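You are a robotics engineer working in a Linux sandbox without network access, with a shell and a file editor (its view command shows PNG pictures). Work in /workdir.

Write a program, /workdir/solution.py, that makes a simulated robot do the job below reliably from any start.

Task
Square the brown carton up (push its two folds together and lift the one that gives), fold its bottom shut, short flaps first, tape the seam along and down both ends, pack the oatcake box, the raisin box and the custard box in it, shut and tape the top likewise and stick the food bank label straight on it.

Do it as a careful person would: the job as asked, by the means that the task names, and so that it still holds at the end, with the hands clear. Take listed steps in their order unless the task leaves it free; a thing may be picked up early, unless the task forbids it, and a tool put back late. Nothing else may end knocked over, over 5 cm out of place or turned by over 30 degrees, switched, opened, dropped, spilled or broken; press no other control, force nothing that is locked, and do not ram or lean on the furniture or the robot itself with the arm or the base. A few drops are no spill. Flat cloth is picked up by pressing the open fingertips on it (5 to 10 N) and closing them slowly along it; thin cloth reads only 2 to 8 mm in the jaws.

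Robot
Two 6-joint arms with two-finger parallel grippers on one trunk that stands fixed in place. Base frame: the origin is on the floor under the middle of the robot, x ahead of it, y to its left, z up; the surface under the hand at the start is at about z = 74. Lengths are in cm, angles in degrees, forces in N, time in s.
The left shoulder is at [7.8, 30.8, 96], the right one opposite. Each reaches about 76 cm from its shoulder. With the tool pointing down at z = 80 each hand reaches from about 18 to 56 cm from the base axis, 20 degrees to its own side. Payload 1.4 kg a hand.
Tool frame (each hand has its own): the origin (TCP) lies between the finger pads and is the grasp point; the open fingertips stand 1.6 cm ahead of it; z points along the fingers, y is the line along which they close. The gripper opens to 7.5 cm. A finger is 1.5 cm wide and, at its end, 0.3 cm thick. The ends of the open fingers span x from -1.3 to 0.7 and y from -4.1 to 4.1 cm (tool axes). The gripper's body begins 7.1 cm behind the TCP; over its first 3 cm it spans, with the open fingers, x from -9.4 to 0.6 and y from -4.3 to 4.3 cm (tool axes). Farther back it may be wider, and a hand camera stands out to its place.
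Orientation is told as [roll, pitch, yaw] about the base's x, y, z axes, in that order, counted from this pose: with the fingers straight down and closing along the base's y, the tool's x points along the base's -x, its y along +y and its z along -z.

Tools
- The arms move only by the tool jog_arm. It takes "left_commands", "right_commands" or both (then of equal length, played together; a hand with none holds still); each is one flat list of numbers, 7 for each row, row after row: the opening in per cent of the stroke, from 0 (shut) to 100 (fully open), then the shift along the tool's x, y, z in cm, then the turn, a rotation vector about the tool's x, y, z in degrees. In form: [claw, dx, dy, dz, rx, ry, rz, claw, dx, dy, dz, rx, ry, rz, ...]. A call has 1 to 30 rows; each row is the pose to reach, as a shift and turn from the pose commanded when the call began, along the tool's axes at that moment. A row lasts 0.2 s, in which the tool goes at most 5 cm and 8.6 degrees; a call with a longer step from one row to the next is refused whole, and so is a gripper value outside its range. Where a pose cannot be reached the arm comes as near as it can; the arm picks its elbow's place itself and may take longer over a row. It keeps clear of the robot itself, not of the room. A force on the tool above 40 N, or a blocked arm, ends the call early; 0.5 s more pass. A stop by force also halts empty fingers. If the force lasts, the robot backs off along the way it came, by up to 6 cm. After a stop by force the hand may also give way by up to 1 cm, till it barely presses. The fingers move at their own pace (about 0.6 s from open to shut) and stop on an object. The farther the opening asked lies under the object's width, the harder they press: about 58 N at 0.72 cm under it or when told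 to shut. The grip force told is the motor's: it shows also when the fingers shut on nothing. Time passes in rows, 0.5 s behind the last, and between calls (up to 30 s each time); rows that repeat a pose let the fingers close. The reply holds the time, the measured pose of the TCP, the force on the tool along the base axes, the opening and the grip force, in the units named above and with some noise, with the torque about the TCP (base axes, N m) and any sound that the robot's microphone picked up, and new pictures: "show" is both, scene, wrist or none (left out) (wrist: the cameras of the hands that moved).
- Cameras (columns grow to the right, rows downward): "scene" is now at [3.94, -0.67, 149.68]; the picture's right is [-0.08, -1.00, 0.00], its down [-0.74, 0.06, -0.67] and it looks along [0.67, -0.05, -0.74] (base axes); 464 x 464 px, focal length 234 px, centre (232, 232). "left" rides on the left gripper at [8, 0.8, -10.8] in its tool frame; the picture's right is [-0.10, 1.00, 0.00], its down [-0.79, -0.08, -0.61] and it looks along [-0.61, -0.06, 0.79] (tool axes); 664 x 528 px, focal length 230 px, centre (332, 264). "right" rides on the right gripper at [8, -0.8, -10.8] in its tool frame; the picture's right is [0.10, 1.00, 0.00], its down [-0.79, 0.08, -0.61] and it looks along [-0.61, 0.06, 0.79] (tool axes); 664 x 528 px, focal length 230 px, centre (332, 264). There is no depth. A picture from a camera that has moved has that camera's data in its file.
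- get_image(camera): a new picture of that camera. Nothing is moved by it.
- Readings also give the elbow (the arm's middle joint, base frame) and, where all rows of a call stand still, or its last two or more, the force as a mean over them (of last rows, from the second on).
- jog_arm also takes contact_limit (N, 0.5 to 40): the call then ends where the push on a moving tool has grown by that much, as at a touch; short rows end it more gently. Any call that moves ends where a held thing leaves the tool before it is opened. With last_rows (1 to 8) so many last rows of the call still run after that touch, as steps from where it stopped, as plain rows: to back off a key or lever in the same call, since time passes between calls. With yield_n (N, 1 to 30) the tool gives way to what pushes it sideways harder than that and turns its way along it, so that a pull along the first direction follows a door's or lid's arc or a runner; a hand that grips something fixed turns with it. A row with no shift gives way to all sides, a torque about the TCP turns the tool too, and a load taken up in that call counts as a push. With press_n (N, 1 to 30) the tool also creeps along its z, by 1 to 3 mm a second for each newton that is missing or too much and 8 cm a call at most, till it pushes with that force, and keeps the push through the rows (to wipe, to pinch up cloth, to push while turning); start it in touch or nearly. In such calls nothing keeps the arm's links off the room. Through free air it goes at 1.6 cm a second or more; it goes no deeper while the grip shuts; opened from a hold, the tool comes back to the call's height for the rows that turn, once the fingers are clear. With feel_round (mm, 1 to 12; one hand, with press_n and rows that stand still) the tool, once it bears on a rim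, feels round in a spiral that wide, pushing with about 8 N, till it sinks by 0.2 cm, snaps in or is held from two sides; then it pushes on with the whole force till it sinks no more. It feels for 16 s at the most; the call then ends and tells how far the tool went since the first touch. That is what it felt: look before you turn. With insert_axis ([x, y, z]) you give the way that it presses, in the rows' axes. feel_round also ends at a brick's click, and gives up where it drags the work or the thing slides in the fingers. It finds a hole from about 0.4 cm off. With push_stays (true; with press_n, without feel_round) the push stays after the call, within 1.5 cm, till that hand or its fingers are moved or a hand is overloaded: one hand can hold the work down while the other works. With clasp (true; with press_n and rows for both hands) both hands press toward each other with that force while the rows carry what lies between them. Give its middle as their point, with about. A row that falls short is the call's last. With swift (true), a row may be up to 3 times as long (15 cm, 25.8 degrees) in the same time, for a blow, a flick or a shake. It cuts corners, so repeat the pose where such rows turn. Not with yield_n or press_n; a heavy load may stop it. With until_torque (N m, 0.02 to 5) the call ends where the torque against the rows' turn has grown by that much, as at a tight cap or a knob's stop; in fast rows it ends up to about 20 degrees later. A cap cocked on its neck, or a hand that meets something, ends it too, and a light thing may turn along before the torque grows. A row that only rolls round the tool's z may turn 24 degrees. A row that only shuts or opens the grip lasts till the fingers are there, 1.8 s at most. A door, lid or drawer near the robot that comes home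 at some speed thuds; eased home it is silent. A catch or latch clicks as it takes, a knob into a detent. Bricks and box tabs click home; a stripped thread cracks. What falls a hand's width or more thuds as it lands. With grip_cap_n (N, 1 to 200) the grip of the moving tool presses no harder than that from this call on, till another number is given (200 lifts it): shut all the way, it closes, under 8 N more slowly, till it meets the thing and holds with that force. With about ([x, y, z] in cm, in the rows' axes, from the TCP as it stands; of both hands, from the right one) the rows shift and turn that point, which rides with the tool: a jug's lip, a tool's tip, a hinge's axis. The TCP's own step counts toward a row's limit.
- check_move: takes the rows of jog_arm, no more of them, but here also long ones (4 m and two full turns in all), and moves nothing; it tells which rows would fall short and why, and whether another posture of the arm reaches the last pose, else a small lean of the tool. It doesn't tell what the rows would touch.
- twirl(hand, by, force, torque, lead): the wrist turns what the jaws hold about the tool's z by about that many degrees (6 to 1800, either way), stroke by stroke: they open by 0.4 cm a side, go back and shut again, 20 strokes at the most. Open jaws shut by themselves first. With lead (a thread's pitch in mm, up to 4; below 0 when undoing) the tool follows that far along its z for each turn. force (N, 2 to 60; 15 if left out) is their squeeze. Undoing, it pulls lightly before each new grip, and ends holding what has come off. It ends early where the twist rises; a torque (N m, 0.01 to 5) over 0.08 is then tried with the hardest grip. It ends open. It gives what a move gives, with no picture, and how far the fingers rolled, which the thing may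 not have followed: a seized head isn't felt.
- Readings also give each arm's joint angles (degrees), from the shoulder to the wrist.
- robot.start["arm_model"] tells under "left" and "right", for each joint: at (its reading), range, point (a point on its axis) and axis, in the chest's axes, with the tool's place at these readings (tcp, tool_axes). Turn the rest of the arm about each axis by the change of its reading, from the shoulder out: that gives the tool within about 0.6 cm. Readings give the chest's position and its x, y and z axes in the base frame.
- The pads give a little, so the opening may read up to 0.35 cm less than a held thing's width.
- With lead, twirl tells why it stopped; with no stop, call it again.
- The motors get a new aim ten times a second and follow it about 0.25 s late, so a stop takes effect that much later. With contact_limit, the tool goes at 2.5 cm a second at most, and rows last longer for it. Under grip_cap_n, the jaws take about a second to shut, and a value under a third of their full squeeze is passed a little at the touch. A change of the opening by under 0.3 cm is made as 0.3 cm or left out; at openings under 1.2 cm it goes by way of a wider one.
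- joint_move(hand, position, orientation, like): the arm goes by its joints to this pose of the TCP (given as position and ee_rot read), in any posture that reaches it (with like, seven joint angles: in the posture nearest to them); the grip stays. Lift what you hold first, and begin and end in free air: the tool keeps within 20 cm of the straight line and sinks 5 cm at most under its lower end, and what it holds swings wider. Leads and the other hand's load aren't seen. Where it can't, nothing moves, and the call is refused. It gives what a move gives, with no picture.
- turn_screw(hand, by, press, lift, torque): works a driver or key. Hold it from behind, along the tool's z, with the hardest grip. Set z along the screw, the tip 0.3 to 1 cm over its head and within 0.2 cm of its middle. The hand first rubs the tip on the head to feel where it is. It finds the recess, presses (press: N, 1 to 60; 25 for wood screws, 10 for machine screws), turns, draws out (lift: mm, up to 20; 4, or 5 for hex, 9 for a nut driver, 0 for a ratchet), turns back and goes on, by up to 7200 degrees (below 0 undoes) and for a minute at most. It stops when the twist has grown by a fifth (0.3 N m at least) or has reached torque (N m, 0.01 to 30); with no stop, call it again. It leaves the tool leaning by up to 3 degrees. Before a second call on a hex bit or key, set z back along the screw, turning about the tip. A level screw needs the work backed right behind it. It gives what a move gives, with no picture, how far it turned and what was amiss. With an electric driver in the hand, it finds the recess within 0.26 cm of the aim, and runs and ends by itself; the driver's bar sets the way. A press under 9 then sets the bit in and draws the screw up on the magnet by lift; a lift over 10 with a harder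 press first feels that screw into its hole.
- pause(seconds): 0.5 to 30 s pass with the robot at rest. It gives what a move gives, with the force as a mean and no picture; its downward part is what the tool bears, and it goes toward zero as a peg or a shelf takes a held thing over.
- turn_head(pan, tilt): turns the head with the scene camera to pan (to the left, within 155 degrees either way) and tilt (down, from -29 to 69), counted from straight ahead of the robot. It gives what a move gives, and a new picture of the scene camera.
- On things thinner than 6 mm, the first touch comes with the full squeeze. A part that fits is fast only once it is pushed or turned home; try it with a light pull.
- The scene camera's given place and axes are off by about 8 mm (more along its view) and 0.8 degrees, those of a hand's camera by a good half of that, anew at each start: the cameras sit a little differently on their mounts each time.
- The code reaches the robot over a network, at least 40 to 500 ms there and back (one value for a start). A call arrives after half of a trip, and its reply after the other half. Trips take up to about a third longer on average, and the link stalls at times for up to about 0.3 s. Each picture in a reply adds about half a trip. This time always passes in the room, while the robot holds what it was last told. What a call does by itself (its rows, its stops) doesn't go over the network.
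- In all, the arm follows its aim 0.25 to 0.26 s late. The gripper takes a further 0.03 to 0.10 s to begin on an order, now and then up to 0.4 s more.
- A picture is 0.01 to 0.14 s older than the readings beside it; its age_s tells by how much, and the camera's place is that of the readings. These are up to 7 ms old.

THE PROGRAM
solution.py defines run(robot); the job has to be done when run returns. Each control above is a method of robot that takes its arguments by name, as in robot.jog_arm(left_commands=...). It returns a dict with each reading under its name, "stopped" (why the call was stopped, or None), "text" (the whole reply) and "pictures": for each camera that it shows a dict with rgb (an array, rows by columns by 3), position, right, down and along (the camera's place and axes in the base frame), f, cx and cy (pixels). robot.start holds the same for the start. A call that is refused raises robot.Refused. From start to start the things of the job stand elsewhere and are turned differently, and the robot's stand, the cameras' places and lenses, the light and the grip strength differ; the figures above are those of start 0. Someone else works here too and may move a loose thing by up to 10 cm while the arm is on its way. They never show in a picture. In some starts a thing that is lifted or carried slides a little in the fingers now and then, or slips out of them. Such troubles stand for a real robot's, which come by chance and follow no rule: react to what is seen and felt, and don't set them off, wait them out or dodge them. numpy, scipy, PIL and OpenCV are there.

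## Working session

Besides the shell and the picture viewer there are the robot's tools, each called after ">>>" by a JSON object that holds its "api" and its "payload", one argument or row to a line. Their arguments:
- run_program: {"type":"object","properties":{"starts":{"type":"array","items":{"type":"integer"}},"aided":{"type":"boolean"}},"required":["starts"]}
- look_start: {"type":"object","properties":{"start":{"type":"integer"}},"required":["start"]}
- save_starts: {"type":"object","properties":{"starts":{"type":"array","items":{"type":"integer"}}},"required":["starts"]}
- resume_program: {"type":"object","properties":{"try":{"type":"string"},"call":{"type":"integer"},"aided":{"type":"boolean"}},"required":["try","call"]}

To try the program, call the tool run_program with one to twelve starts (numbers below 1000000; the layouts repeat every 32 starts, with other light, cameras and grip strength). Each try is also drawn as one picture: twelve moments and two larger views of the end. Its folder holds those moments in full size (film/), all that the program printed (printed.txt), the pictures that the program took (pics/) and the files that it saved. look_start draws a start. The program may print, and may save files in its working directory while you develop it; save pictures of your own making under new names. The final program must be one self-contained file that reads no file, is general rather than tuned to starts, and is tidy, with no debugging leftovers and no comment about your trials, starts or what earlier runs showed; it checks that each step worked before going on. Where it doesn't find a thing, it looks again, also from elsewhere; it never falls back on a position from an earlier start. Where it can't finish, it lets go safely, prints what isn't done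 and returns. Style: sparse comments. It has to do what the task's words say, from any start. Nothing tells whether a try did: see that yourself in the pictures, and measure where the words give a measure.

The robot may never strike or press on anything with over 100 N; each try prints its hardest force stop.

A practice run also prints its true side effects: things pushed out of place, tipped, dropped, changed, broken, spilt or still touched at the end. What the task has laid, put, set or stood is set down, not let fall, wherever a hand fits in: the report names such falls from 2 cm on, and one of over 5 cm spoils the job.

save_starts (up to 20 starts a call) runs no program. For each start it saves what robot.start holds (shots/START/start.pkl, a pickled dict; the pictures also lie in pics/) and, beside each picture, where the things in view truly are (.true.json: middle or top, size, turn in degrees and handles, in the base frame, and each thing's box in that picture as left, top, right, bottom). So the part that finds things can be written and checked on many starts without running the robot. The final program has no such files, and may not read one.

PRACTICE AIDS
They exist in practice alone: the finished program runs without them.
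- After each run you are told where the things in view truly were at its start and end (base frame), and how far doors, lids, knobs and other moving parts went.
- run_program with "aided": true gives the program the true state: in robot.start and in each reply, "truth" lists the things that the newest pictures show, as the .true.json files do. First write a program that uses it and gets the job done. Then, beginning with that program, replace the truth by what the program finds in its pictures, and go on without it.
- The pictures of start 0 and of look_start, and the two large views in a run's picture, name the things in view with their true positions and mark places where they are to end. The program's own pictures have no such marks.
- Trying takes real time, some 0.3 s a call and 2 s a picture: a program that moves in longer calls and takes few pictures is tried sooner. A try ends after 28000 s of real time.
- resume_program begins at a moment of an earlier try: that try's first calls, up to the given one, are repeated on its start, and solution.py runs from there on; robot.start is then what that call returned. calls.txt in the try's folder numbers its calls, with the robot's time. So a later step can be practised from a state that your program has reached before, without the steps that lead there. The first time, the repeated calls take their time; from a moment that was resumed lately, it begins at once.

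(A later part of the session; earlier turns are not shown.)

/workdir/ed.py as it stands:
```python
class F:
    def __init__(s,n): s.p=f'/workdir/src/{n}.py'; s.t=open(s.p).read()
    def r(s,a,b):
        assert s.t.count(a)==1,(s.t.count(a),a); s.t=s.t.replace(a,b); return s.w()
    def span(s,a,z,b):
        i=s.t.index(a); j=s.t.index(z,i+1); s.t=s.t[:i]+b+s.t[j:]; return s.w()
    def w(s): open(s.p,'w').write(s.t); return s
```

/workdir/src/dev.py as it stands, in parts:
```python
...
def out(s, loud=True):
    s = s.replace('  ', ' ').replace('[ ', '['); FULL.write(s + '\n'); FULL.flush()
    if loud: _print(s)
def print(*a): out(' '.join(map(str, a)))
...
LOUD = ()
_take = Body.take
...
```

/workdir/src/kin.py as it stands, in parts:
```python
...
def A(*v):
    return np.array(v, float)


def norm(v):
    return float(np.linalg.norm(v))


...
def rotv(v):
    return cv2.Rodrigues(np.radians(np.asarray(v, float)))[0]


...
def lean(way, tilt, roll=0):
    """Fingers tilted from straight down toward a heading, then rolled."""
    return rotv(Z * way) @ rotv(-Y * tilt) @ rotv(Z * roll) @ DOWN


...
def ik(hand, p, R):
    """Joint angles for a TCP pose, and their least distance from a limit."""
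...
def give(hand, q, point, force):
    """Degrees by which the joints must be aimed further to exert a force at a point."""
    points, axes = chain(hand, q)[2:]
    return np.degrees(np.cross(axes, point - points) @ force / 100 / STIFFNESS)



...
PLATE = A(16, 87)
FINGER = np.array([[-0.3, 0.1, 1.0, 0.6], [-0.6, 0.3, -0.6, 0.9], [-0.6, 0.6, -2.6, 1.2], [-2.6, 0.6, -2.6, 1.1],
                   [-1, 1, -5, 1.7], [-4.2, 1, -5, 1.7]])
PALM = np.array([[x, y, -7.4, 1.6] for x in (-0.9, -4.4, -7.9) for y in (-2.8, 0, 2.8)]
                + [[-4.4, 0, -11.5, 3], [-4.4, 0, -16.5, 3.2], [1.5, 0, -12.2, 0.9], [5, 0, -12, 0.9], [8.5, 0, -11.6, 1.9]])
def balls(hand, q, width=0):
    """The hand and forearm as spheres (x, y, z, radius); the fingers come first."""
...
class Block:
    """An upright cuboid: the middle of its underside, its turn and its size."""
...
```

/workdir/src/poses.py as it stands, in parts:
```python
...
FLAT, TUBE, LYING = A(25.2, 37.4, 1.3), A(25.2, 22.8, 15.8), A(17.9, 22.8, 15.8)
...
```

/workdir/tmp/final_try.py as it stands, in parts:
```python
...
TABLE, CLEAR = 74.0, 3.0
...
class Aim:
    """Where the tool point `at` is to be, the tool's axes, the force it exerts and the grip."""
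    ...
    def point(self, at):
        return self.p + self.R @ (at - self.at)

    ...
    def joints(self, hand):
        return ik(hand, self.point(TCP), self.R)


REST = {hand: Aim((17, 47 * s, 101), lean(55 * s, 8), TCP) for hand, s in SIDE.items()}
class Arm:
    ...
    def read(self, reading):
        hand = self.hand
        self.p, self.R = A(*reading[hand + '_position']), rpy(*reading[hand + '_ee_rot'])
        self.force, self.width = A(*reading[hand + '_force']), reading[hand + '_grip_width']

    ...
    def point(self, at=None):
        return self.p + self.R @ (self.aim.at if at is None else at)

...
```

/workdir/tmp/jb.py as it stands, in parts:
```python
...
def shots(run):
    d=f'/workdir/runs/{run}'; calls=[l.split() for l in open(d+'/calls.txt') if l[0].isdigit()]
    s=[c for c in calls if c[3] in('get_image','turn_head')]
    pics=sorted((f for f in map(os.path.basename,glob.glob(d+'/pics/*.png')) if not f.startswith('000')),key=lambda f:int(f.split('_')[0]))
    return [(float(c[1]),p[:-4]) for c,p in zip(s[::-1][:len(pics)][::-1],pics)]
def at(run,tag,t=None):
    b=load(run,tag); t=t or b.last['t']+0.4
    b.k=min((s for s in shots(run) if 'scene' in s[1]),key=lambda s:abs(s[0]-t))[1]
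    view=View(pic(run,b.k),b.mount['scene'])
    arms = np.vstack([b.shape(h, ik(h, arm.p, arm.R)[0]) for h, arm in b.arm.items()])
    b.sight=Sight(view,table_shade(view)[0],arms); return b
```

```bash
cd /workdir && for s in 81 113; do echo == $s; grep -v "^\[feeder\|^\[survey" runs/148_start$s/full.txt | cut -c1-230 | tail -n +14 | head -50; done
```

```text
== 81
[carton t99] [32.5 -20.4] 1.10 h1.3 a1 fit0.99 
[carton t139] [32.5 -20.4] 1.10 h1.3 a1 fit0.99 
== room 139.2
[carton t139] [32.5 -20.4] 1.10 h1.3 a1 fit0.99 
[lay t139] [41.5 -16.  74. ] 5 0.33 -4.23 
[unmoved t152] carton [0.1 0.1] 0.00 0.99 Le[0. -0.1 0.3] Re[-0.1 0.  0. ] lw=2
[carton t166] [42.2 -16. ] 6.00 h1.3 a6 fit0.99 
[lay t166] [40.5 -16.  74. ] 0 0.23 -3.45 
[unmoved t178] carton [0.1 0. ] -0.40 0.99 Le[-0. -0.1 0.2] Re[-0.3 0.1 -0. ] lw=2
[carton t190] [40.6 -15.9] 1.10 h1.3 a1 fit0.99 
[lay t190] [40.5 -16.  74. ] 0 0.25 0.18 
[unmoved t202] carton [-0.1 -0.2] 0.00 0.99 Le[-0.2 0.1 -0.2] Re[0. -0.1 0.1] lw=2
[pin t213] 0.46 0.22 Le[-0.4 0.2 -0.2] Re[-0.2 0.1 1. ] lw=2
  ! t215 left hand out of reach, approached as far as the arm can: row 6 (row 6: the arm would meet the robot's body; short by 0.3 cm and 0.0 degrees)
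[pinned t215] [3.  0.1 -19. ] Le[-0.8 0.7 -0.5] Re[-0.1 0.1 0.9] lw=2
[carton t215] [41.3 -16.3] -1.50 h1.3 a-1 fit0.99 Le[-0.8 0.7 -0.5] Re[-0.1 0.1 0.9] lw=2
[under t219] -0.96 Le[-0.8 0.7 -0.5] Re[0. -1. -0.1] lw=4
[raised t224] Le[-0.4 0.8 -0.4] Re[-1.3 0.7 0.1] lw=61
[carton t224] [42.1 -7.9] 1.50 h15.8 a63 fit0.99 Le[-0.4 0.8 -0.4] Re[-1.3 0.7 0.1] lw=61
[bent t230] 139 Le[-0.3 0.8 -0.4] Re[-0.5 0.5 0.5] lw=135
[carton t242] [42.3 -7.2] 1.10 h15.8 a88 fit1.00 Le[-0.3 0.8 -0.4] Re[-0.3 -0.1 -0.2] lw=92
[carton t257] [42.3 -8.2] 0.80 h15.8 a93 fit0.99 
== square 256.9
[carton t257] [42.3 -8.2] 0.80 h15.8 a93 fit0.99 
[unmoved t265] carton [-0.2 -0.1] 0.80 0.99 Re[-0.1 0. -0.2] lw=92
[pinched t273] 0.30 Re[-0. -0.1 0. ] bbf=-6 ftf=4
[stood t279] Re[-0.3 -0.1 0. ] lw=89
[carried t282] Re[0.4 0.2 -0.4] lw=86
[carton t293] [39.  0.4] 1.50 h25.2 a-4 fit0.99 lw=86
== upend 293.4
END upend 293.4
== 113
[carton t80] [32.3 -20.4] 1.50 h1.3 a2 fit0.99 
[carton t108] [32.4 -20.4] 1.50 h1.3 a2 fit0.98 
== room 107.8
[carton t108] [32.3 -20.4] 1.50 h1.3 a2 fit0.99 
[lay t108] [38.5 -6. 74. ] -10 -0.71 -4.47 
[unmoved t118] carton [0. 0.1] 0.00 0.99 Le[-0.2 -0. -0. ] Re[-0.  0.1 -0.1] lw=2
[carton t130] [38. -8.] -9.80 h1.3 a-10 fit0.99 
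[lay t130] [39. -4. 74.] -5 -0.82 -1.10 
[unmoved t140] carton [0. -0.1] -0.70 0.99 Le[-0.3 -0.1 -0.1] Re[-0.1 0.  0. ] lw=2
  ! t142 right hand out of reach, approached as far as the arm can: row 7 (row 7: the arm would meet the robot's body; short by 0.7 cm and 0.0 degrees)
[pin t149] 1.20 0.96 Le[-0.1 0.2 0.6] Re[-0.1 0.1 1.8] lw=2
[pin t155] 0.74 -0.08 Le[-1.3 1.8 -0.4] Re[-0.1 0.1 1.8] lw=2
[pin t161] 0.73 -0.08 Le[-1.3 1.6 -0.4] Re[-0.1 0.1 1.8] lw=2
[pin t168] 0.69 -0.07 Le[-1.2 1.6 -0.4] Re[-0.1 0.1 1.8] lw=2
[pin t174] 0.67 -0.11 Le[-1.2 1.6 -0.5] Re[-0.1 0.1 1.8] lw=2
square_up: found no hold on the lower layer
[align t182] right [0.2 -0.4 -1.4] [-1.  0.6 1.1] Le[-0.2 0.  0.5] Re[-0.1 0.  1.6] lw=2
[align t183] right [-0.3 -0.1 -0.4] [-0.3 -0.5 -0.1] Le[-0.2 0.  0.5] Re[0.4 -0.2 0.6] lw=2
[carton t188] [39.6 -9. ] -15.40 h1.3 a-15 fit0.99 
[lay t188] [38.5 -6. 74. ] -10 -0.71 -4.00 
[unmoved t197] carton [-0.1 0.1] 0.00 0.99 Le[0.2 -0.7 1. ] Re[-0. -0.1 -0.1] lw=2
[carton t206] [38.2 -5.4] -6.80 h1.3 a-7 fit0.99 
[lay t206] [38.5 -6. 74. ] -10 -0.71 -1.28 
[unmoved t215] carton [0.1 0. ] -0.40 0.99 Le[-0.1 -0.  0.8] Re[0. 0. -0.] lw=2
[carton t224] [38.3 -6. ] -11.20 h1.3 a-11 fit0.99 
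[lay t224] [39. -4. 74.] -5 -0.82 -0.75 
[unmoved t235] carton [-0.1 -0.2] -0.40 0.99 Le[-0.3 -0.  0.5] Re[-0.3 0. -0. ] lw=2
  ! t237 right hand out of reach, approached as far as the arm can: row 7 (row 7: the arm would meet the robot's body; short by 1.0 cm and 0.0 degrees)
[pin t243] 1.79 -0.09 Le[-1.8 2.2 -0.5] Re[-0.2 0.  2.1] lw=2
[pin t250] 0.63 0.05 Le[-2.1 2.5 -0.4] Re[-0.2 0.  2.1] lw=2
[pin t257] 0.74 0.06 Le[-2.1 2.6 -0.4] Re[-0.2 0.  2.1] lw=2
[pin t263] 0.77 0.05 Le[-2.1 2.4 -0.4] Re[-0.2 0.  2.1] lw=2
[pin t270] 0.59 -0.04 Le[-2.  2.3 -0.5] Re[-0.2 0.  2.1] lw=2
square_up: found no hold on the lower layer
[align t277] right [0.1 -0.5 -1.8] [-0.6 0.5 0.8] Le[0. -0.  1.2] Re[0. 0.1 2. ] lw=2
[align t278] right [-0.3 -0.2 -0.5] [-0.3 -0.3 0.1] Le[0. -0.  1.2] Re[0.4 -0.2 0.7] lw=2
[carton t284] [40.3 -7.4] -16.90 h1.3 a-17 fit0.99 
[lay t284] [39. -4. 74.] -5 -0.82 -4.00 
[unmoved t292] carton [0. 0.1] -0.40 0.99 Le[0.2 -0.5 2. ] Re[-0.3 0.2 0. ] lw=2
[carton t302] [39. -3.5] -3.00 h1.3 a-3 fit0.99 
[lay t302] [39. -4. 74.] -5 -0.82 -1.07 
[unmoved t312] carton [0.1 -0.2] 0.00 0.99 Le[-0.1 0.  1.2] Re[-0.2 0.1 -0.1] lw=2
[pin t321] 1.83 -0.12 Le[-2.  2.3 -0.5] Re[-0.2 0.1 1.1] lw=2
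[pin t327] 0.57 -0.09 Le[-2.  2.3 -0.5] Re[-0.2 0.1 1.1] lw=2
[pin t334] 0.78 -0.03 Le[-2.2 2.5 -0.4] Re[-0.2 0.1 1.1] lw=2
[pin t341] 0.70 -0.11 Le[-2.4 2.5 -0.5] Re[-0.2 0.1 1.1] lw=2
[pin t348] 0.67 -0.01 Le[-2.4 2.4 -0.4] Re[-0.2 0.1 1.1] lw=2
square_up: found no hold on the lower layer
[carton t360] [41.3 -4.5] -10.10 h1.3 a-10 fit0.99 
[lay t360] [38.5 -6. 74. ] -10 -0.71 -4.00 
```

```bash
cd /workdir && sed -n 1,140p src/poses.py
```

```text
# ---------------------------------------------------------------- the things, and the hands' poses on them

LONG, WIDE, WALL, FLAP = 11.2, 7.7, 10.1, 7.5
FLAT, TUBE, LYING = A(25.2, 37.4, 1.3), A(25.2, 22.8, 15.8), A(17.9, 22.8, 15.8)
UPTURNED, UPRIGHT = 17.7, 10.6
LONG_STEPS = 12, 18, 24, 30, 36, 43, 50, 58, 66, 74, 82, 90
BOXES = {'oatcake box': A(13, 5.6, 4), 'raisin box': A(10, 5.4, 3.6), 'custard box': A(11, 5.5, 4.2)}
LABEL, FEEDER = A(11.4, 7.6, 7.5), A(11.8, 12, 7.5)
HOLDS = {'oatcake box': (-1, -10), 'raisin box': (0, -10), 'custard box': (-2.2, 0)}
GUN_GRIP = frame(A(cos(60), 0, -sin(60)), A(1, 0, 1))
HEAD = {'pan': 0, 'tilt': 69}
LOOKOUT = {hand: Aim((30, 36 * s, 106), lean(-35 * s, 22), TCP, grip=100) for hand, s in SIDE.items()}
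HANDLE, HUB, ROLLER = A(2.3, 0, -0.8), A(12.8, 2.7, 0), A(23.4, -3.4, 0)
GUN_BALLS = np.array([[-4, 0, 0, 2.2], [0, 0, 0, 2.2], [4, 0, 0, 2.2], [*HUB, 5.6], [18, -1, 0, 3.5], [*ROLLER, 2]])


class Gun(Block):
    """The tape gun lying on its side, told by the middle of its handle."""

    def __init__(self, foot, yaw, size=(0, 0, 0)):
        super().__init__(foot, yaw, size)

    def rim(self):
        return np.array([[*self.at(x, y, 2.9), r] for x, y, _, r in GUN_BALLS])

    def gap(self, s):
        return apart(self.rim(), s)


class Tumbled(Gun):
    """The tape gun in any way that it can come to rest, told by its roll; a lie is its roll and pitch."""
    LIES = (0, 0), (180, 0), (90, 7), (90, -129), (90, 158)

    def __init__(self, foot, yaw, lie):
        super().__init__(foot, yaw)
        self.lie, self.axes = lie, self.W @ rotv(X * lie[0]) @ rotv(Z * lie[1])
        self.hub = self.foot + Z * (5.6 * abs(sin(lie[0])) + 2.9 * abs(cos(lie[0])))

    def at(self, x=0, y=0, z=0):
        return self.hub + self.axes @ (A(x, y, z - 2.9) - HUB)

    def faces(self, eye):
        return (eye - self.hub) @ self.axes[:, 2] > 0


def eased(hand, aim):
    """The aim with the tool leant outward just as far as the arm needs."""
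    axis = unit(np.cross(aim.p - A(6, 30 * SIDE[hand], 0), Z))
    leant = (aim.but(R=rotv(axis * tilt) @ aim.R) for tilt in range(0, 46, 3))
    return next((a for a in leant if a.joints(hand)[1] > 3), aim)


def box_aim(box, grasp, up=0, grip=None):
    """grasp: how far the jaws sit from the middle, and their pitch, side lean and turn on the box."""
    shift, pitch, side, turn = grasp
    W = box.W @ rotv(Z * turn)
    R = W @ rpy(side, pitch, 0)
    tcp = W @ A(shift, -side / 60, box.size[2] - 0.4 - abs(side) / 40)
    return Aim(box.at(z=up), R, -R.T @ tcp, grip=grip)


def pack_grasps(name):
    return [(*HOLDS[name], 0, turn) for turn in (0, 180)]


def pack_way(carton, size, count):
    """The jaws' way down between the standing flaps, for the first, second or third box."""
    z = size[2] + 0.3
    if count == 2:
        return [eased('left', Aim(carton.at(-3.2, -3.3, z + up), carton.W @ DOWN, TCP)) for up in (20, 15, 11, 6.5, 3.7)]
    x, tilt = ((-3.3, 11), (3.6, -13))[count]
    way = [(0, 1.5, 25, 0), (0, 1.5, 15, 0), (0, 1.5, 9.2, 0), (0.8, -1.1, 9.2, 0), (1, -1.2, 7.2, 2), (1, -2.2, z + 1.8, 10), (1, -2.3, z + 0.4, 10)]
    return [eased('left', Aim(carton.at(x * k, y, h), carton.W @ rotv(Y * tilt * k) @ lean(-90, pitch), TCP)) for k, y, h, pitch in way]


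def off_body(hand, aims, margin):
    """The first of the aims that keeps so far from the robot's base plate, or else the last."""
    def gap(aim):
        q = aim.joints(hand)[0]
        return off_plate(balls(hand, q + give(hand, q, aim.p, aim.f), (aim.grip or 0) * 0.075))

    return next((aim for aim in aims if gap(aim) > margin), aims[-1])


def drag_aim(flat, hand, z, f=(0, 0, 0)):
    R = lean(-40, 25) if hand == 'left' else lean(15, 15)
    aim = eased(hand, Aim(flat.at(-2, 14 * SIDE[hand], z), R, f=(0, 0, -6), grip=0))
    return off_body(hand, [aim.but(R=rotv(Y * tilt) @ aim.R) for tilt in range(0, 21, 2)], 2.5).but(f=f)


def pin_aims(flat):
    """The left fingertip on the lower layer's near edge: as it feels its way, and as it holds, leant clear of the rising walls."""
    def aim(x, f, pitch, side=28, roll=100):
        R = rotv(-Y * pitch) @ rotv(-X * side) @ lean(0, 0, -roll)
        return Aim(flat.at(x - 12.6, 6.3), flat.W @ R, f=flat.W @ A(*f), grip=0)

    holds = [aim(1, (3, 0, -19), *way) for way in ((31,), (29,), (28, 30, 95), (28, 32, 90))]
    return off_body('left', [aim(-1.6, (0, 0, -11), pitch) for pitch in range(26, 0, -2)], 0.9), off_body('left', holds, 0.8)


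def raise_aim(flat, floor, angle, out=0, f=0):
    """The right hand's lower finger under the fold that gives, with its wall raised to an angle."""
    up, r = np.interp(angle, [0, 20, 60, 90], [0, 0.8, 1.6, 0]), np.interp(angle, [60, 90], [15, 13.4])
    inward = A(0, sin(angle), cos(angle))
    p = A(np.interp(angle, [45, 100], [-9, 1.5]), -3.75 - r * cos(angle), floor + r * sin(angle))
    p -= inward * (0.35 + out) if angle > 60 else Y * out
    forward = np.interp(flat.at(-10, -18.7)[0], [28, 38], [-8, 22])
    R = rotv(X * np.interp(angle, [0, 30, 80, 140], [48, 45, 25, 20])) @ lean(0, np.interp(angle, [30, 100], [forward, 2]))
    return Aim(flat.at(*p), flat.W @ R, TIP - A(0, 3.8, up), flat.W @ (Y if angle < 90 else inward) * f, 100)


def upend_aim(lying, angle, pitch=None, depth=2.5, up=0.5, grip=0):
    """The right jaws round the upper near flap, with the carton tipped over its far edge by an angle."""
    length = lying.size[0]
    R = rotv(Y * (pitch or np.clip(angle, 27, 84))) @ frame(A(cos(30), sin(30), 0), A(sin(30), -cos(30), 0))
    return Aim(lying.at(length / 2, 0, up) + lying.W @ rotv(Y * angle) @ A(depth - length, -1.5, 15.4), lying.W @ R, TCP, grip=grip)


def corner(carton, skew, far, left):
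    """The foot of one corner of the standing carton, with its end walls so many degrees out of square."""
    return carton.at(far * WIDE * cos(skew), left * LONG + far * WIDE * sin(skew))


def flap_axes(carton, hand, long, angle):
    """A folding flap's outward normal, and the way from its crease to its edge."""
    out = carton.W @ (-X if long else Y) * SIDE[hand]
    return np.array([out * cos(angle) + Z * sin(angle), Z * cos(angle) - out * sin(angle)])


def flap_aim(carton, hinge, hand, long, angle, out=0, push=0, down=0):
    s, axes = SIDE[hand], flap_axes(carton, hand, long, angle)
    if long:
        way = np.interp(carton.foot[0] + carton.yaw * 0.3 + hinge * 0.4, [47, 53], [91, 73])
        out += (s < 0) * 2.3 * cos(way) * max(1 - angle / 45, 0)
        p = carton.at(-s * WIDE, 2 * s - 1 - (hinge == UPRIGHT), hinge) + A(0.5 + out, np.interp(angle, [30, 90], [6, 5.75 + s / 4])) @ axes
        tilt = np.interp(carton.foot[0], [36, 39], [54, 60]) if hinge == UPTURNED else np.interp(angle, [30, 58, 90], [54, 50, 34])
        R, at = lean(0, tilt) if s > 0 else lean(way, 57), TIP
    else:
```

```bash
cd /workdir && sed -n '/^def balls/,/^class /p' src/kin.py; grep -n "PLATE" src/*.py | head; cat tmp/jb.py | head -40; grep -v "^\[feeder\|^\[survey" runs/148_start49/full.txt | cut -c1-230 | sed -n 22,50p
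```

```text
def balls(hand, q, width=0):
    """The hand and forearm as spheres (x, y, z, radius); the fingers come first."""
    p, R, joints, axes = chain(hand, q)
    finger = FINGER + [0, width / 2, 0, 0]
    tool = np.vstack([finger, finger * [1, -1, 1, 1], PALM])
    arm = [[*(joints[4] + SIDE[hand] * axes[4] * 6.5), 3.8], [*joints[3], 3.8]]
    arm += [[*(joints[2] + (joints[3] - joints[2]) * t), 3.5] for t in (0, 0.3, 0.55, 0.8)]
    return np.vstack([np.column_stack([p + tool[:, :3] @ R.T, tool[:, 3]]), arm])


def off_plate(s):
    d = s[:, [0, 2]] - PLATE
    return (np.linalg.norm(np.maximum(d, 0), axis=1) + np.minimum(d.max(1), 0) - s[:, 3]).min()


def apart(a, b):
    return (np.linalg.norm(a[:, None, :3] - b[None, :, :3], axis=2) - a[:, None, 3] - b[None, :, 3]).min()


class Block:
src/eyes.py:5:PLATE_EDGES = 16.35, -8.2, 44.1, 85
src/eyes.py:67:    front, back, side, level = PLATE_EDGES
src/kin.py:128:PLATE = A(16, 87)
src/kin.py:146:    d = s[:, [0, 2]] - PLATE
exec(open('/workdir/tmp/base.py').read())
os.chdir('/workdir/tmp')
exec(open('/workdir/src/dev.py').read()); exec(open('/workdir/src/job.py').read()); print=_print
def load(run,tag):
    d=glob.glob(f'/workdir/runs/{run}')[0]
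    b=object.__new__(Job); t,s,last=pickle.load(open(f'{d}/ck_{tag}.pkl','rb')); vars(b).update(vars(build(s))); b.last=last
    b.left,b.right=b.arm['left'],b.arm['right']; return b
def shots(run):
    d=f'/workdir/runs/{run}'; calls=[l.split() for l in open(d+'/calls.txt') if l[0].isdigit()]
    s=[c for c in calls if c[3] in('get_image','turn_head')]
    pics=sorted((f for f in map(os.path.basename,glob.glob(d+'/pics/*.png')) if not f.startswith('000')),key=lambda f:int(f.split('_')[0]))
    return [(float(c[1]),p[:-4]) for c,p in zip(s[::-1][:len(pics)][::-1],pics)]
def at(run,tag,t=None):
    b=load(run,tag); t=t or b.last['t']+0.4
    b.k=min((s for s in shots(run) if 'scene' in s[1]),key=lambda s:abs(s[0]-t))[1]
    view=View(pic(run,b.k),b.mount['scene'])
    arms = np.vstack([b.shape(h, ik(h, arm.p, arm.R)[0]) for h, arm in b.arm.items()])
    b.sight=Sight(view,table_shade(view)[0],arms); return b
[carton t131] [32. -20.6] 2.30 h1.3 a2 fit1.00 
[carton t160] [32. -20.6] 2.20 h1.3 a2 fit1.00 
== room 159.7
[carton t160] [32. -20.6] 2.20 h1.3 a2 fit1.00 
[lay t160] [38.5 -16.  74. ] 0 -1.53 -4.60 
[unmoved t169] carton [0.1 0. ] -0.40 1.00 Le[-0.2 -0.1 0.3] Re[-0.1 0.1 -0.4] lw=2
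[carton t180] [38.4 -16.4] 0.80 h1.3 a1 fit1.00 
[lay t180] [38.5 -16.  74. ] 0 -1.53 -1.70 
[unmoved t189] carton [0.2 -0.2] -0.70 0.99 Le[-0.4 0. -0.1] Re[-0.1 -0.1 -0.2] lw=2
[pin t197] 0.45 0.25 Le[-0.3 0.2 -0.1] Re[0.1 -0.  0.9] lw=2
  ! t199 left hand out of reach, approached as far as the arm can: row 6 (row 6: the arm would meet the robot's body; short by 1.0 cm and 3.0 degrees)
[pinned t199] [3.  0. -19.] Le[-0.7 0.4 -0.2] Re[0.1 -0.  0.9] lw=2
[carton t199] [38.6 -16.7] 0.10 h1.3 a0 fit0.99 Le[-0.7 0.4 -0.2] Re[0.1 -0.  0.9] lw=2
[under t202] -0.92 Le[-0.7 0.4 -0.2] Re[0.3 -1.1 -0.1] lw=3
[raised t207] Le[-0.4 1. -0.5] Re[0.2 1.1 -0.2] btf=-2 lw=19
[carton t207] [39.8 -1.4] 3.80 h15.8 a26 fit0.98 Le[-0.4 1. -0.5] Re[0.2 1.1 -0.2] btf=-2 lw=19
square_up: the fold did not come up
[align t211] left [-2.3 1.3 -1.5] [5.6 -2.4 -3.7] Le[2.1 -1.6 2. ] Re[0.2 1.1 -0.2] btf=-2 lw=19
[align t212] left [0. 0. 0.3] [0.8 0.1 0.3] Le[-0.1 -0.3 0.3] Re[0.2 1.1 -0.2] btf=-2 lw=19
[carton t221] [39.9 -1.6] 5.30 h15.8 a26 fit0.99 
[lay t221] [37.5 -10.  74. ] -5 -1.78 -4.00 
[unmoved t228] carton [-0.2 -0.2] 0.00 0.99 Le[-0.1 -0.4 0.3] Re[-0.3 0.1 -0.1] btf=-2 lw=19
[carton t240] [37.8 -9.6] -0.40 h1.3 a-0 fit0.99 
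[lay t240] [37.5 -10.  74. ] -5 -1.78 -2.36 
[unmoved t248] carton [0.2 0.2] 0.40 0.99 Le[-0.2 -0.2 0.2] Re[-0.2 0.3 -0.2] btf=-8 lw=3
[carton t258] [38.1 -10.4] -8.30 h1.3 a-8 fit0.99 
[lay t258] [38.5 -16.  74. ] 0 -1.53 -3.94 
[unmoved t266] carton [0.1 0.2] 0.00 0.99 Le[-0.2 0.1 -0. ] Re[-0.1 0.1 -0.1] btf=-8 lw=3
[carton t276] [38.5 -15.6] 0.80 h1.3 a1 fit0.99 
```

```bash
cd /workdir && cat > tmp/hp.py <<'E'
exec(open('/workdir/tmp/jb.py').read())
def aim(flat,x, f, pitch, side=28, roll=100):
    R = rotv(-Y * pitch) @ rotv(-X * side) @ lean(0, 0, -roll)
    return Aim(flat.at(x - 12.6, 6.3), flat.W @ R, f=flat.W @ A(*f), grip=0)
def gap(a,hand='left'):
    q,m=a.joints(hand); s=balls(hand,q+give(hand,q,a.p,a.f))
    d = s[:, [0, 2]] - PLATE
    g=(np.linalg.norm(np.maximum(d, 0), axis=1) + np.minimum(d.max(1), 0) - s[:, 3])
    return g.min(),g.argmin(),m,(s[:,2]-s[:,3])[6:].min()-74
print(len(balls('left',np.zeros(6))), FINGER, PALM)
for y in (-16,-12):
  flat=Block((38,y,TABLE),0,FLAT)
  print('y',y)
  for side in (0,15,28,35,42,50):
    print(side,' | '.join('r%d g%.1f#%d m%.0f'%(roll,*gap(aim(flat,1,(3,0,-19),28,side,roll))[:3]) for roll in (70,80,90,100,110)))
E
python3 tmp/hp.py
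```

```text
32 [[-0.3  0.1  1.   0.6]
 [-0.6  0.3 -0.6  0.9]
 [-0.6  0.6 -2.6  1.2]
 [-2.6  0.6 -2.6  1.1]
 [-1.   1.  -5.   1.7]
 [-4.2  1.  -5.   1.7]] [[ -0.9  -2.8  -7.4   1.6]
 [ -0.9   0.   -7.4   1.6]
 [ -0.9   2.8  -7.4   1.6]
 [ -4.4  -2.8  -7.4   1.6]
 [ -4.4   0.   -7.4   1.6]
 [ -4.4   2.8  -7.4   1.6]
 [ -7.9  -2.8  -7.4   1.6]
 [ -7.9   0.   -7.4   1.6]
 [ -7.9   2.8  -7.4   1.6]
 [ -4.4   0.  -11.5   3. ]
 [ -4.4   0.  -16.5   3.2]
 [  1.5   0.  -12.2   0.9]
 [  5.    0.  -12.    0.9]
 [  8.5   0.  -11.6   1.9]]
y -16
0 r70 g-1.2#25 m26 | r80 g-0.4#22 m26 | r90 g-1.1#22 m26 | r100 g-1.7#22 m26 | r110 g-2.4#22 m27
15 r70 g-0.7#25 m46 | r80 g-1.2#22 m46 | r90 g-1.8#22 m46 | r100 g-2.4#22 m47 | r110 g-3.0#22 m48
28 r70 g-0.7#22 m54 | r80 g-1.4#22 m54 | r90 g-2.0#22 m54 | r100 g-2.6#22 m53 | r110 g-3.3#18 m52
35 r70 g-0.7#22 m48 | r80 g-1.3#22 m47 | r90 g-1.9#22 m47 | r100 g-2.5#22 m46 | r110 g-3.4#18 m46
42 r70 g-0.5#22 m42 | r80 g-1.1#22 m42 | r90 g-1.8#22 m41 | r100 g-2.6#18 m41 | r110 g-3.5#18 m40
50 r70 g-1.0#27 m35 | r80 g-1.4#27 m34 | r90 g-1.8#27 m33 | r100 g-2.6#18 m32 | r110 g-3.5#18 m30
y -12
0 r70 g-1.3#25 m37 | r80 g-0.6#22 m37 | r90 g-1.2#22 m38 | r100 g-1.9#22 m38 | r110 g-2.5#22 m39
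15 r70 g-0.9#25 m57 | r80 g-1.3#22 m57 | r90 g-1.9#22 m58 | r100 g-2.6#22 m57 | r110 g-3.2#22 m56
28 r70 g-0.9#22 m44 | r80 g-1.5#22 m44 | r90 g-2.2#22 m44 | r100 g-2.8#22 m43 | r110 g-3.5#18 m42
35 r70 g-0.9#22 m38 | r80 g-1.5#22 m38 | r90 g-2.1#22 m37 | r100 g-2.7#18 m37 | r110 g-3.7#18 m36
42 r70 g-0.7#22 m33 | r80 g-1.3#22 m33 | r90 g-1.9#22 m32 | r100 g-2.8#18 m32 | r110 g-3.8#18 m31
50 r70 g-0.5#27 m29 | r80 g-0.9#22 m28 | r90 g-1.8#18 m26 | r100 g-2.8#18 m25 | r110 g-3.7#18 m23
```

```bash
cd /workdir && ls runs/148_start81/film | head -20; python3 - <<'E'
exec(open('/workdir/tmp/jb.py').read())
print([s for s in shots('148_start49') if 195<s[0]<225])
print([s for s in shots('148_start81') if 210<s[0]<260])
E
```

```text
00_0s.png
01_19s.png
02_37s.png
03_73s.png
04_101s.png
05_126s.png
06_161s.png
07_190s.png
08_224s.png
09_265s.png
10_294s.png
11_299s.png
[(199.3, '149_scene'), (206.9, '152_scene'), (220.9, '158_scene')]
[(215.3, '124_scene'), (224.2, '127_scene'), (242.7, '132_scene'), (257.3, '138_scene'), (258.4, '139_scene')]
```

```bash
cd /workdir && cat src/dev.py; cat src/main.py; cat src/final.py; cat mk.py
```

```text
import pickle, base64, sys, time
np.set_printoptions(precision=1, suppress=True, linewidth=200)
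DRY = False; MOUNT27 = {'left': A(-0.16, 0.27, -0.78, 0, 0, 0), 'right': A(-0.44, -0.14, 0.09, 0, 0, 0)}; WHITE27 = {'left': A(175.4, 164.3, 152.7), 'right': A(200.3, 181.6, 166.)}
KNOWN = ('t:', 'left_', 'right_', 'chest', 'head', 'left joints', 'right joints', 'stops so far')
PTS = {'brown carton': (0, -7.7, 0), 'brown carton left wall': (11.2, 0, 0), 'brown carton right wall': (-11.2, 0, 0), 'brown carton back wall': (0, 7.7, 0)}
def flapstr(T): return ' '.join(''.join(w[0] for w in n.split()[2:]) + f"={t['now']:.0f}" for n, t in sorted(T.items()) if 'now' in t and abs(t['now']) > 1.5 and abs(t['now'] - 90) > 0.7 and n.split()[2:] not in (['back', 'wall'], ['right', 'wall']))
FULL = open('full.txt', 'w'); _print = print
def out(s, loud=True):
    s = s.replace('  ', ' ').replace('[ ', '['); FULL.write(s + '\n'); FULL.flush()
    if loud: _print(s)
def print(*a): out(' '.join(map(str, a)))
def note(b, tag, *more):
    T = {t['name']: t for t in b.last.get('truth', [])}
    if tag == 'survey': more = [f"{k[:3]}{v.foot[:2]}{v.yaw:.0f}" for k, v in b.things.items() if k != 'carton']
    if tag == 'carton': c = b.things['carton']; more = [c.foot[:2], round(c.yaw, 1), f"h{c.size[2]:.1f} a{c.angle:.0f} fit{c.fit:.2f}"]
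    if tag in ('roller', 'roll', 'lined') and 'handles' in T.get('red tape gun', ()):
        g = T['red tape gun']; h = A(*g['handles'][0]); d = A(*g['centre']) - h
        ex = unit(rotv(X * 10.5) @ d); r = h + 23.4 * ex - 3.4 * np.cross(-X, ex)
        W = [A(*t['centre']) for n, t in T.items() if n in ('brown carton left wall', 'brown carton right wall')]
        F = [A(*t['centre']) for n, t in T.items() if n.split()[2:] in ([s, 'bottom' if b.hinge > 15 else 'top', 'flap'] for s in ('front', 'back'))]
        more = (*more, 'true', r - Z * (TABLE + b.hinge), g['tilt'], 'walls', [w[:2].tolist() for w in W], np.mean(F, 0)[:2] if len(F) == 2 else '')
    s = f"[{tag} t{b.last['t']:.0f}] " + ' '.join(f"{m[:3]}{T[m]['centre']} y{T[m]['yaw']:.0f} t{T[m]['tilt']}" if isinstance(m, str) and m in T else f'{m:.2f}' if isinstance(m, float) else str(m) for m in more)
    for h, a in b.arm.items():
        if norm(a.aim.p - REST[h].p) > 1: s += f" {h[0].upper()}e{a.point(a.aim.at) - a.aim.p}"
    out(s + ' ' + flapstr(T), tag in LOUD)
LOUD = ()
_take = Body.take
def take(s, reply):
    for l in reply['text'].split('\n'):
        if l and not l.startswith(KNOWN): out(f"   ! t{reply['t']:.0f} " + l[:200], 'heard' not in l or 'thud' in l)
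    return _take(s, reply)
Body.take = take
_standing = standing
def standing(*a): f = _standing(*a); f.key = a; return f
def plain(v):
    if isinstance(v, Form): return {'__form': getattr(v, 'key', None) or next(k for k in ('FLAT_FORM', 'TUBE_FORM', 'LYING_FORM', 'LIMP_FORM') if globals()[k] is v)}
    if isinstance(v, dict): return {k: plain(x) for k, x in v.items()}
    if isinstance(v, (list, tuple)): return type(v)(plain(x) for x in v)
    if type(v).__name__ in globals() and hasattr(v, '__dict__'): return {'__class': type(v).__name__, **plain({k: x for k, x in vars(v).items() if k not in ('sight', 'robot', 'last', 'left', 'right') and not k.startswith('_')})}
    return v
def build(v):
        if '__form' in v: k = v['__form']; return globals()[k] if isinstance(k, str) else standing(*(k + k[-1:] if len(k) == 3 else k))
        d = {k: build(x) for k, x in v.items() if k != '__class'}
        if '__class' in v:
            o = object.__new__(globals()[v['__class']]); o.__dict__.update(d); return o
        return d
    if isinstance(v, (list, tuple)): return type(v)(build(x) for x in v)
    return v
def checkpoint(b, tag):
    if not DRY: pickle.dump((b.last['t'], plain(b), {k: v for k, v in b.last.items() if k != 'pictures'}), open(f'ck_{tag}.pkl', 'wb'))
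def restore(robot):
    b = object.__new__(Job); b.robot = robot
    vars(b).update(vars(build(pickle.loads(base64.b64decode(RESUME))[1])))
    b.left, b.right = b.arm['left'], b.arm['right']
    if not isinstance(b.mount, dict): b.mount = {'scene': b.mount, **MOUNT27}; b.white = WHITE27
    for a in b.arm.values(): vars(a).setdefault('loose', False)
    vars(b).setdefault('holder', None); vars(b).setdefault('missed', []); vars(b).setdefault('fallen', False); vars(b).setdefault('limp', STAGE in TAGS[:5])
    if STAGE == 'upend': b.form = LIMP_FORM
    b.take(b.robot.start); b.look(); return b

TAGS = 'begin clear room square upend short1 long1 tape1 tape2 topple upright pack1 pack2 pack3 short2 long2 tape3 tape4 label smooth stow'.split()
def run(robot):
    b = restore(robot) if RESUME else Job(robot); stages = list(zip(TAGS, b.plan()))
    if RESUME: stages = stages[TAGS.index(STAGE) + 1:]
    for tag, (_, f, *args) in stages:
        try: b.attempt(f, *args, tries=TRIES)
        except Trouble as e: print('TROUBLE', tag, e, b.last['t']); break
        out(f"== {tag} {b.last['t']}", False); checkpoint(b, tag)
        if tag == UNTIL: break
    print('END', tag, b.last['t'])
    robot.get_image(camera='scene'); robot.turn_head(pan=150, tilt=-20)


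def run(robot):
    job = Job(robot)
    steps = job.plan()
    try:
        while steps:
            job.attempt(*steps[0][1:])
            del steps[0]
        print('The carton is packed, taped and labelled.')
    except Trouble as trouble:
        print(f"Stopped: {trouble}. Not done: {', '.join(step[0] for step in steps)}.")
        with suppress(Trouble):
            job.rest()
import sys,glob,os,pickle,base64,subprocess
# mk.py [RUN@tag] [until=tag] [loud=a,b] [files...]
os.chdir('/workdir'); extra="RESUME = None\n"; opt=dict(until='',loud='',tries='2'); files=[]
for a in sys.argv[1:]:
    if '@' in a:
        run,tag=a.split('@'); d=[r for r in sorted(glob.glob('runs/*')) if os.path.basename(r).startswith(run)][0]
        raw=open(f'{d}/ck_{tag}.pkl','rb').read(); t=pickle.loads(raw)[0]
        calls=[l.split() for l in open(d+'/calls.txt') if l[0].isdigit()]
        n=min(calls,key=lambda c:abs(float(c[1])-t)); print('resume',os.path.basename(d),'call',n,t)
        extra=f"RESUME = {base64.b64encode(raw).decode()!r}\nSTAGE = {tag!r}\n"
    elif '=' in a: k,v=a.split('='); opt[k]=v
    else: files.append(a)
open('solution.py','w').write(''.join(open(f'src/{f}.py').read() for f in ['kin','bot','poses','eyes','dev','job','main']+files)+extra+f"TRIES = {opt['tries']}\nUNTIL = {opt['until']!r}\nLOUD = {tuple(opt['loud'].split(','))!r}\n")
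subprocess.run(['python3','-m','py_compile','solution.py']); subprocess.run(['date'])
import re
src=open('solution.py').read()
print('undefined:',{n for n in re.findall(r'self\.(\w+)',src) if not re.search(rf'def {n}\b|self\.{n}\b[^=\n(]*= ',src)})
```

```bash
cd /workdir && python3 - <<'E'
from ed import F
F('dev').r("    return _take(s, reply)\n","""    _take(s, reply)
    if 'trace' in LOUD: out(f"   . t{reply['t']:.1f} " + ' '.join(f"{h[0]} aim{a.aim.p} e{a.point(a.aim.at) - a.aim.p} dq{ik(h, a.p, a.R)[0] - a.q} cmd{ik(h, *a.sent)[0] - a.q} F{a.force}" for h, a in s.arm.items() if norm(a.aim.p - REST[h].p) > 1), False)
    return reply
""")
E
python3 mk.py 148_start113@room until=square loud=trace tries=1
```

```text
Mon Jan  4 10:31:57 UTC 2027
resume 148_start113 call ['70', '107.8', 's', 'jog_arm'] 107.8
undefined: set()
```

>>> {"api": "resume_program", "payload": {
  "try": "148_start113",
  "call": 70,
  "aided": true
}}

```text
start 113: the program ran to its end; ended at 194 s after 35 calls; force stops 0; side effects: none; picture: runs/149_start113/film.png
truly, at the start (base frame, cm): oatcake box middle [25.5, 7.2, 76.0], turned -102.0 degrees; brown carton inside top [28.1, -13.1, 81.8], turned -89.0 degrees; raisin box middle [37.7, 6.2, 75.8], turned -94.0 degrees; custard box middle [53.7, 10.7, 76.1], turned 171.0 degrees; food bank label middle [54.4, -7.9, 81.5], turned -88.0 degrees; brown carton back wall middle [32.8, -28.0, 75.1], turned to 178.0 degrees (shut 90.0, open 0.0); brown carton back top flap middle [41.7, -27.8, 75.1], turned to 0.0 degrees (shut 90.0, open 0.0); brown carton back bottom flap middle [24.0, -28.1, 75.1], turned to 0.0 degrees (shut 90.0, open 0.0); brown carton left wall middle [32.5, -9.5, 74.8], turned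 to 2.0 degrees (shut 90.0, open 0.0); brown carton front top flap middle [41.5, -12.8, 74.2], turned to 0.0 degrees (shut 90.0, open 0.0); brown carton front bottom flap middle [23.7, -13.1, 74.2], turned to 0.0 degrees (shut 90.0, open 0.0); brown carton left top flap middle [41.0, -9.3, 74.8], turned to 0.0 degrees (shut 90.0, open 0.0); brown carton left bottom flap middle [24.0, -9.6, 74.8], turned to 0.0 degrees (shut 90.0, open 0.0); label feeder middle [57.0, -7.8, 77.7], turned -88.0 degrees; red tape gun middle [42.3, -56.1, 76.9], turned 12.0 degrees
truly, at the end (base frame, cm): oatcake box middle [31.4, 30.5, 76.0], turned 2.0 degrees; brown carton inside top [35.1, 3.3, 81.9], turned -96.0 degrees; raisin box middle [43.1, 39.0, 75.8], turned -88.0 degrees; custard box middle [31.0, 39.6, 76.1], turned -178.0 degrees; food bank label middle [58.3, -7.8, 81.5], turned -88.0 degrees; brown carton front bottom flap middle [30.7, 3.8, 74.2], turned to -0.0 degrees (shut 90.0, open 0.0); brown carton left bottom flap middle [31.5, 7.2, 74.8], turned to 0.4 degrees (shut 90.0, open 0.0); brown carton right bottom flap middle [29.0, -14.7, 74.4], turned to -0.0 degrees (shut 90.0, open 0.0); brown carton left wall middle [39.9, 6.3, 74.8], turned to 2.0 degrees (shut 90.0, open 0.0); brown carton back bottom flap middle [29.0, -11.1, 75.1], turned to 0.0 degrees (shut 90.0, open 0.0); brown carton right wall middle [37.5, -15.6, 74.4], turned to 2.0 degrees (shut 90.0, open 0.0); brown carton back wall middle [37.9, -12.1, 75.1], turned to 178.0 degrees (shut 90.0, open 0.0); brown carton right top flap middle [45.9, -16.5, 74.4], turned to -0.0 degrees (shut 90.0, open 0.0); brown carton left top flap middle [48.4, 5.3, 74.8], turned to 0.0 degrees (shut 90.0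, open 0.0); brown carton front top flap middle [48.4, 1.8, 74.2], turned to 0.0 degrees (shut 90.0, open 0.0); brown carton back top flap middle [46.7, -13.1, 75.1], turned to 0.0 degrees (shut 90.0, open 0.0)
truly, parts that move: brown carton back wall turns from 90 (shut) to 0 (open) degrees: 178 at the start, 178 to 178 on the way, 178 at the end; brown carton back top flap turns from 90 (shut) to 0 (open) degrees: 0 at the start, 0 to 0 on the way, 0 at the end; brown carton back bottom flap turns from 90 (shut) to 0 (open) degrees: 0 at the start, 0 to 0 on the way, 0 at the end; brown carton left wall turns from 90 (shut) to 0 (open) degrees: 2 at the start, 2 to 2 on the way, 2 at the end; brown carton front top flap turns from 90 (shut) to 0 (open) degrees: 0 at the start, 0 to 0 on the way, 0 at the end; brown carton front bottom flap turns from 90 (shut) to 0 (open) degrees: 0 at the start, -0.1 to 0 on the way, -0 at the end; brown carton left top flap turns from 90 (shut) to 0 (open) degrees: 0 at the start, 0 to 0 on the way, 0 at the end; brown carton left bottom flap turns from 90 (shut) to 0 (open) degrees: 0 at the start, 0 to 0.4 on the way, 0.4 at the end
  ! t185 left hand out of reach, approached as far as the arm can: row 6 (row 6: the arm would meet the robot's body; short by 1.1 cm and 1.0 degrees)
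square_up: an arm was stopped
TROUBLE square an arm was stopped 191.1
END square 191.1
```

```bash
cd /workdir && grep -v "^\[survey" runs/149_start113/full.txt | cut -c1-260 | tail -32
```

```text
  . t137.6 l aim[38.4 6.5 80. ] e[-0.4 -0.2 0.1] dq[0.5 -0.5 0.3 0.3 -0.2 0.4] cmd[0.3 0.5 0.6 -0.6 -0.5 -0.3] F[-0.1 0.7 1.6] r aim[33.8 -21.1 80. ] e[-0.1 0.1 -0.1] dq[0.1 0.  0.2 -0.2 -0.1 -0. ] cmd[0.3 0.5 0.6 -0.6 0.5 0.3] F[1. -0.4 1.6]
[unmoved t138] carton [0. 0.] -0.40 0.99 Le[-0.4 -0.2 0.1] Re[-0.1 0.1 -0.1] lw=2
  . t139.2 l aim[38.4 6.5 74.2] e[-0.3 -0.4 1.2] dq[0.5 -1.8 -0.5 2.4 -0.3 0.3] cmd[0.3 0.5 0.6 -0.6 -0.5 -0.3] F[-2.1 2.1 11.3] r aim[33.8 -21.1 74.2] e[0. 0.1 1.1] dq[0.1 -2.2 -0.5 2.6 -0.1 0. ] cmd[0.3 0.5 0.6 -0.6 0.5 0.3] F[-5.2 -0.5 15.5]
  . t143.3 l aim[37.5 -4. 75.4] e[-0.3 -0.3 0.2] dq[0.3 -0.3 0.  0.1 -0.6 -0. ] cmd[1.1 2.1 0. -0. -1.9 1. ] F[-2.5 7.4 9.8] r aim[37.5 -32.  75.3] e[0.3 -0.6 0.1] dq[-0.4 -0. -0.1 -0.6 0.9 -0.4] cmd[-1.  1.6 -0.1 -0.3 2.4 -1.1] F[-1.4 2.5 4.9]
  . t145.1 l aim[37.5 -4. 80. ] e[-0. -0.2 -0.2] dq[0.2 0.6 -0.4 0.1 0.  0.2] cmd[0.3 -0.5 -0.6 0.6 0.5 0.4] F[0.5 -0.1 -3.7] r aim[37.5 -32.  80. ] e[-0.1 -0.3 -0.2] dq[-0.3 0.3 0. -0.  0.3 -0.4] cmd[-0.3 -0.5 -0.6 0.6 -0.5 -0.4] F[0. -0.2 -3.8]
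  . t149.6 
[carton t150] [39.7 -16.9] -0.80 h1.3 a-1 fit0.99 
[lay t150] [39. -4. 74.] -5 -0.82 -3.56 
  . t158.3 l aim[37.9 -2.9 80. ] e[-0.2 0.1 0.1] dq[0.2 -0.4 0.4 0.2 0.2 -0. ] cmd[0.3 0.5 -0.5 -0.6 0.5 0.4] F[0.6 -0.5 -0.2] r aim[37.5 -30.9 80. ] e[-0.1 0. -0.1] dq[-0.  0.2 0.1 -0.1 -0.1 0.1] cmd[0.3 0.5 0.6 -0.6 -0.5 -0.4] F[-0.4 -1.4 1.8]
[unmoved t158] carton [0. 0.1] 0.40 0.99 Le[-0.2 0.1 0.1] Re[-0.1 0. -0.1] lw=2
  . t159.9 l aim[37.9 -2.9 74.2] e[-0.1 -0.2 1.3] dq[0.4 -1.8 -0.3 1.9 0.4 0.1] cmd[0.3 0.5 0.6 -0.6 0.5 0.3] F[-3.6 2.3 8.9] r aim[37.5 -30.9 74.2] e[-0. -0.  1.1] dq[-0.1 -2. -0.5 2.5 -0.1 -0.2] cmd[0.3 0.5 0.6 -0.6 -0.5 -0.4] F[-3.9 -1. 13.2]
  . t163.9 l aim[38.2 10.1 75.5] e[-0.2 0.3 -0.2] dq[-0.2 -0.1 0.6 -0.4 0.  0.2] cmd[-1.  1.2 2.  3.8 2.4 -0.9] F[2.8 -4.8 4. ] r aim[35.8 -17.8 75.3] e[-0.1 0.2 0.1] dq[0.3 -0. -0.3 0.5 -0.1 -0. ] cmd[1.  1.7 0.  0.3 -2.5 1.1] F[-2.2 -3.7 7.1]
  . t165.8 l aim[38.2 10.1 80. ] e[0.  0. -0.2] dq[-0.2 0.4 0. -0.3 -0.3 -0.2] cmd[-0.3 -0.5 -0.6 0.6 -0.5 -0.4] F[3.3 -1.5 -3.5] r aim[35.8 -17.8 80. ] e[-0.  0.1 -0.1] dq[0.3 0.5 -0.4 0.4 0.4 0.2] cmd[0.3 -0.5 -0.6 0.6 0.5 0.3] F[-0.2 -0.2 -3.3]
  . t169.2 
[carton t169] [38.9 -5. ] -5.20 h1.3 a-5 fit0.99 
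  . t175.1 l aim[25.3 2.5 79. ] e[-0.3 0.2 -0.2] dq[0.1 -0.1 0.8 -0.5 -0.1 0.1] cmd[0.3 0.5 0.6 -0.6 -0.5 -0.3] F[-1.  1.5 1.9] r aim[28. -25.4 82. ] e[-0.1 -0. -0. ] dq[0.1 -0.1 0.2 -0.1 0.2 0.1] cmd[0.3 0.5 0.6 -0.6 -0.5 -0.4] F[-0.9 -0.1 2.8]
[unmoved t175] carton [0.1 -0.3] 0.40 0.99 Le[-0.3 0.2 -0.2] Re[-0.1 -0. -0. ] lw=2
  . t177.5 l aim[25.3 2.5 73.2] e[-0.2 0.  1.5] dq[0.2 -3.5 -0.  3.4 -0.  0.2] cmd[0.3 0.5 0.6 -0.6 -0.5 -0.3] F[-3.9 7.4 26. ] r aim[28. -25.4 73.4] e[0.1 0. 1. ] dq[0. -2. -0.  1.9 -0.1 0.3] cmd[0.3 0.5 0.3 -0.6 -0.5 -0.4] F[-0.6 -3.2 11. ]
  . t179.2 l aim[25.3 2.5 74.7] e[-0.4 0.2 -0. ] dq[0.2 -0.2 -0.  0.9 -0.1 0.2] cmd[0.3 2. 1.2 5.5 0.5 0.1] F[-1.2 1.4 8.8] r aim[28. -25.4 73.4] e[0.1 0. 1.1] dq[0. -2. -0.1 2. -0.1 0.5] cmd[0.3 0.5 0.3 -0.6 -0.5 -0.4] F[-0.9 -3.5 12.1]
  . t182.0 l aim[27.9 2.3 75.1] e[-0.3 0.1 0. ] dq[-0.2 -0.2 0.3 0.3 -0.8 -0. ] cmd[-0.3 0.5 -0.5 0.6 -0.5 -0.3] F[-4.1 2.8 1.1] r aim[28. -25.4 73.4] e[0.1 0. 1.1] dq[0. -2. -0.1 2. -0.1 0.5] cmd[0.3 0.5 0.3 -0.6 -0.5 -0.4] F[-1.2 -3.2 10.9]
  . t183.6 l aim[27.9 2.3 75. ] e[-0.5 0.2 -0.1] dq[-0. -0. -0.1 1.1 -0.7 -0.1] cmd[-0.3 3.1 1.4 4.2 0.7 0.1] F[0.8 -1.4 11.5] r aim[28. -25.4 73.4] e[0.1 0. 1.1] dq[0. -2. -0.1 2. -0.1 0.5] cmd[0.3 0.5 0.3 -0.6 -0.5 -0.4] F[-0.6 -3.4 10.3]
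[pin t184] 0.45 0.29 Le[-0.5 0.2 -0.1] Re[0.1 0. 1.1] lw=2
  ! t185 left hand out of reach, approached as far as the arm can: row 6 (row 6: the arm would meet the robot's body; short by 1.1 cm and 1.0 degrees)
  . t185.4 l aim[27.9 2.3 75. ] e[-0.8 0.4 -0.1] dq[-3. -2.7 -4.9 15. -7.4 -2.3] cmd[-0.2 4.8 3. 13.2 0.6 1.9] F[-4.1 2.1 21.9] r aim[28. -25.4 73.4] e[0.1 0. 1.1] dq[0. -2. -0.  1.9 -0.1 0.5] cmd[0.3 0.5 0.3 -0.6 -0.5 -0.4] F[-1.1 -3.1 10.4]
square_up: an arm was stopped
  . t187.9 l aim[25.4 2.5 81. ] e[-2.8 4.6 -4.3] dq[-0.1 7.3 -0.2 7.2 2.2 1.6] cmd[0.3 -0.5 -0.6 0.6 0.5 0.3] F[1.3 0.4 -3.2] r aim[28. -25.4 73.4] e[0.1 0. 1.1] dq[-0. -2. -0.1 2. -0.2 0.4] cmd[0.3 0.5 0.3 -0.6 -0.5 -0.4] F[-1.1 -3.6 11. ]
[align t188] left [2.7 -4.5 4.6] [9.8 10.4 -5.4] Le[-2.8 4.6 -4.3] Re[0.1 0. 1.1] lw=2
  . t188.8 l aim[25.4 2.5 81. ] e[-0.1 0.4 -0.2] dq[0.4 0.2 -0.4 1.3 1.3 0.9] cmd[0.3 -0.5 -0.6 0.6 0.5 0.3] F[3. -2.2 -0.9] r aim[28. -25.4 73.4] e[0.1 0. 1.1] dq[-0. -2. -0.1 2. -0.2 0.4] cmd[0.3 0.5 0.3 -0.6 -0.5 -0.4] F[-1. -2.9 11.8]
[align t189] left [0.2 -0.6 0.6] [0.7 1.6 -1. ] Le[-0.1 0.4 -0.2] Re[0.1 0. 1.1] lw=2
  . t191.1 l aim[25.4 2.5 81. ] e[-0.1 0.4 -0.2] dq[0.4 0.2 -0.4 1.3 1.3 0.9] cmd[0.3 -0.5 -0.6 0.6 0.5 0.3] F[-0.2 -0.7 -1.9] r aim[28.6 -27.7 84.7] e[-0.1 0.1 -0.1] dq[0.  0.  0.6 -0.6 -0.3 0.2] cmd[-0.3 -0.5 -0.5 0.6 0.5 -0.4] F[-0.2 0. -3.5]
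TROUBLE square an arm was stopped 191.1
END square 191.1
```

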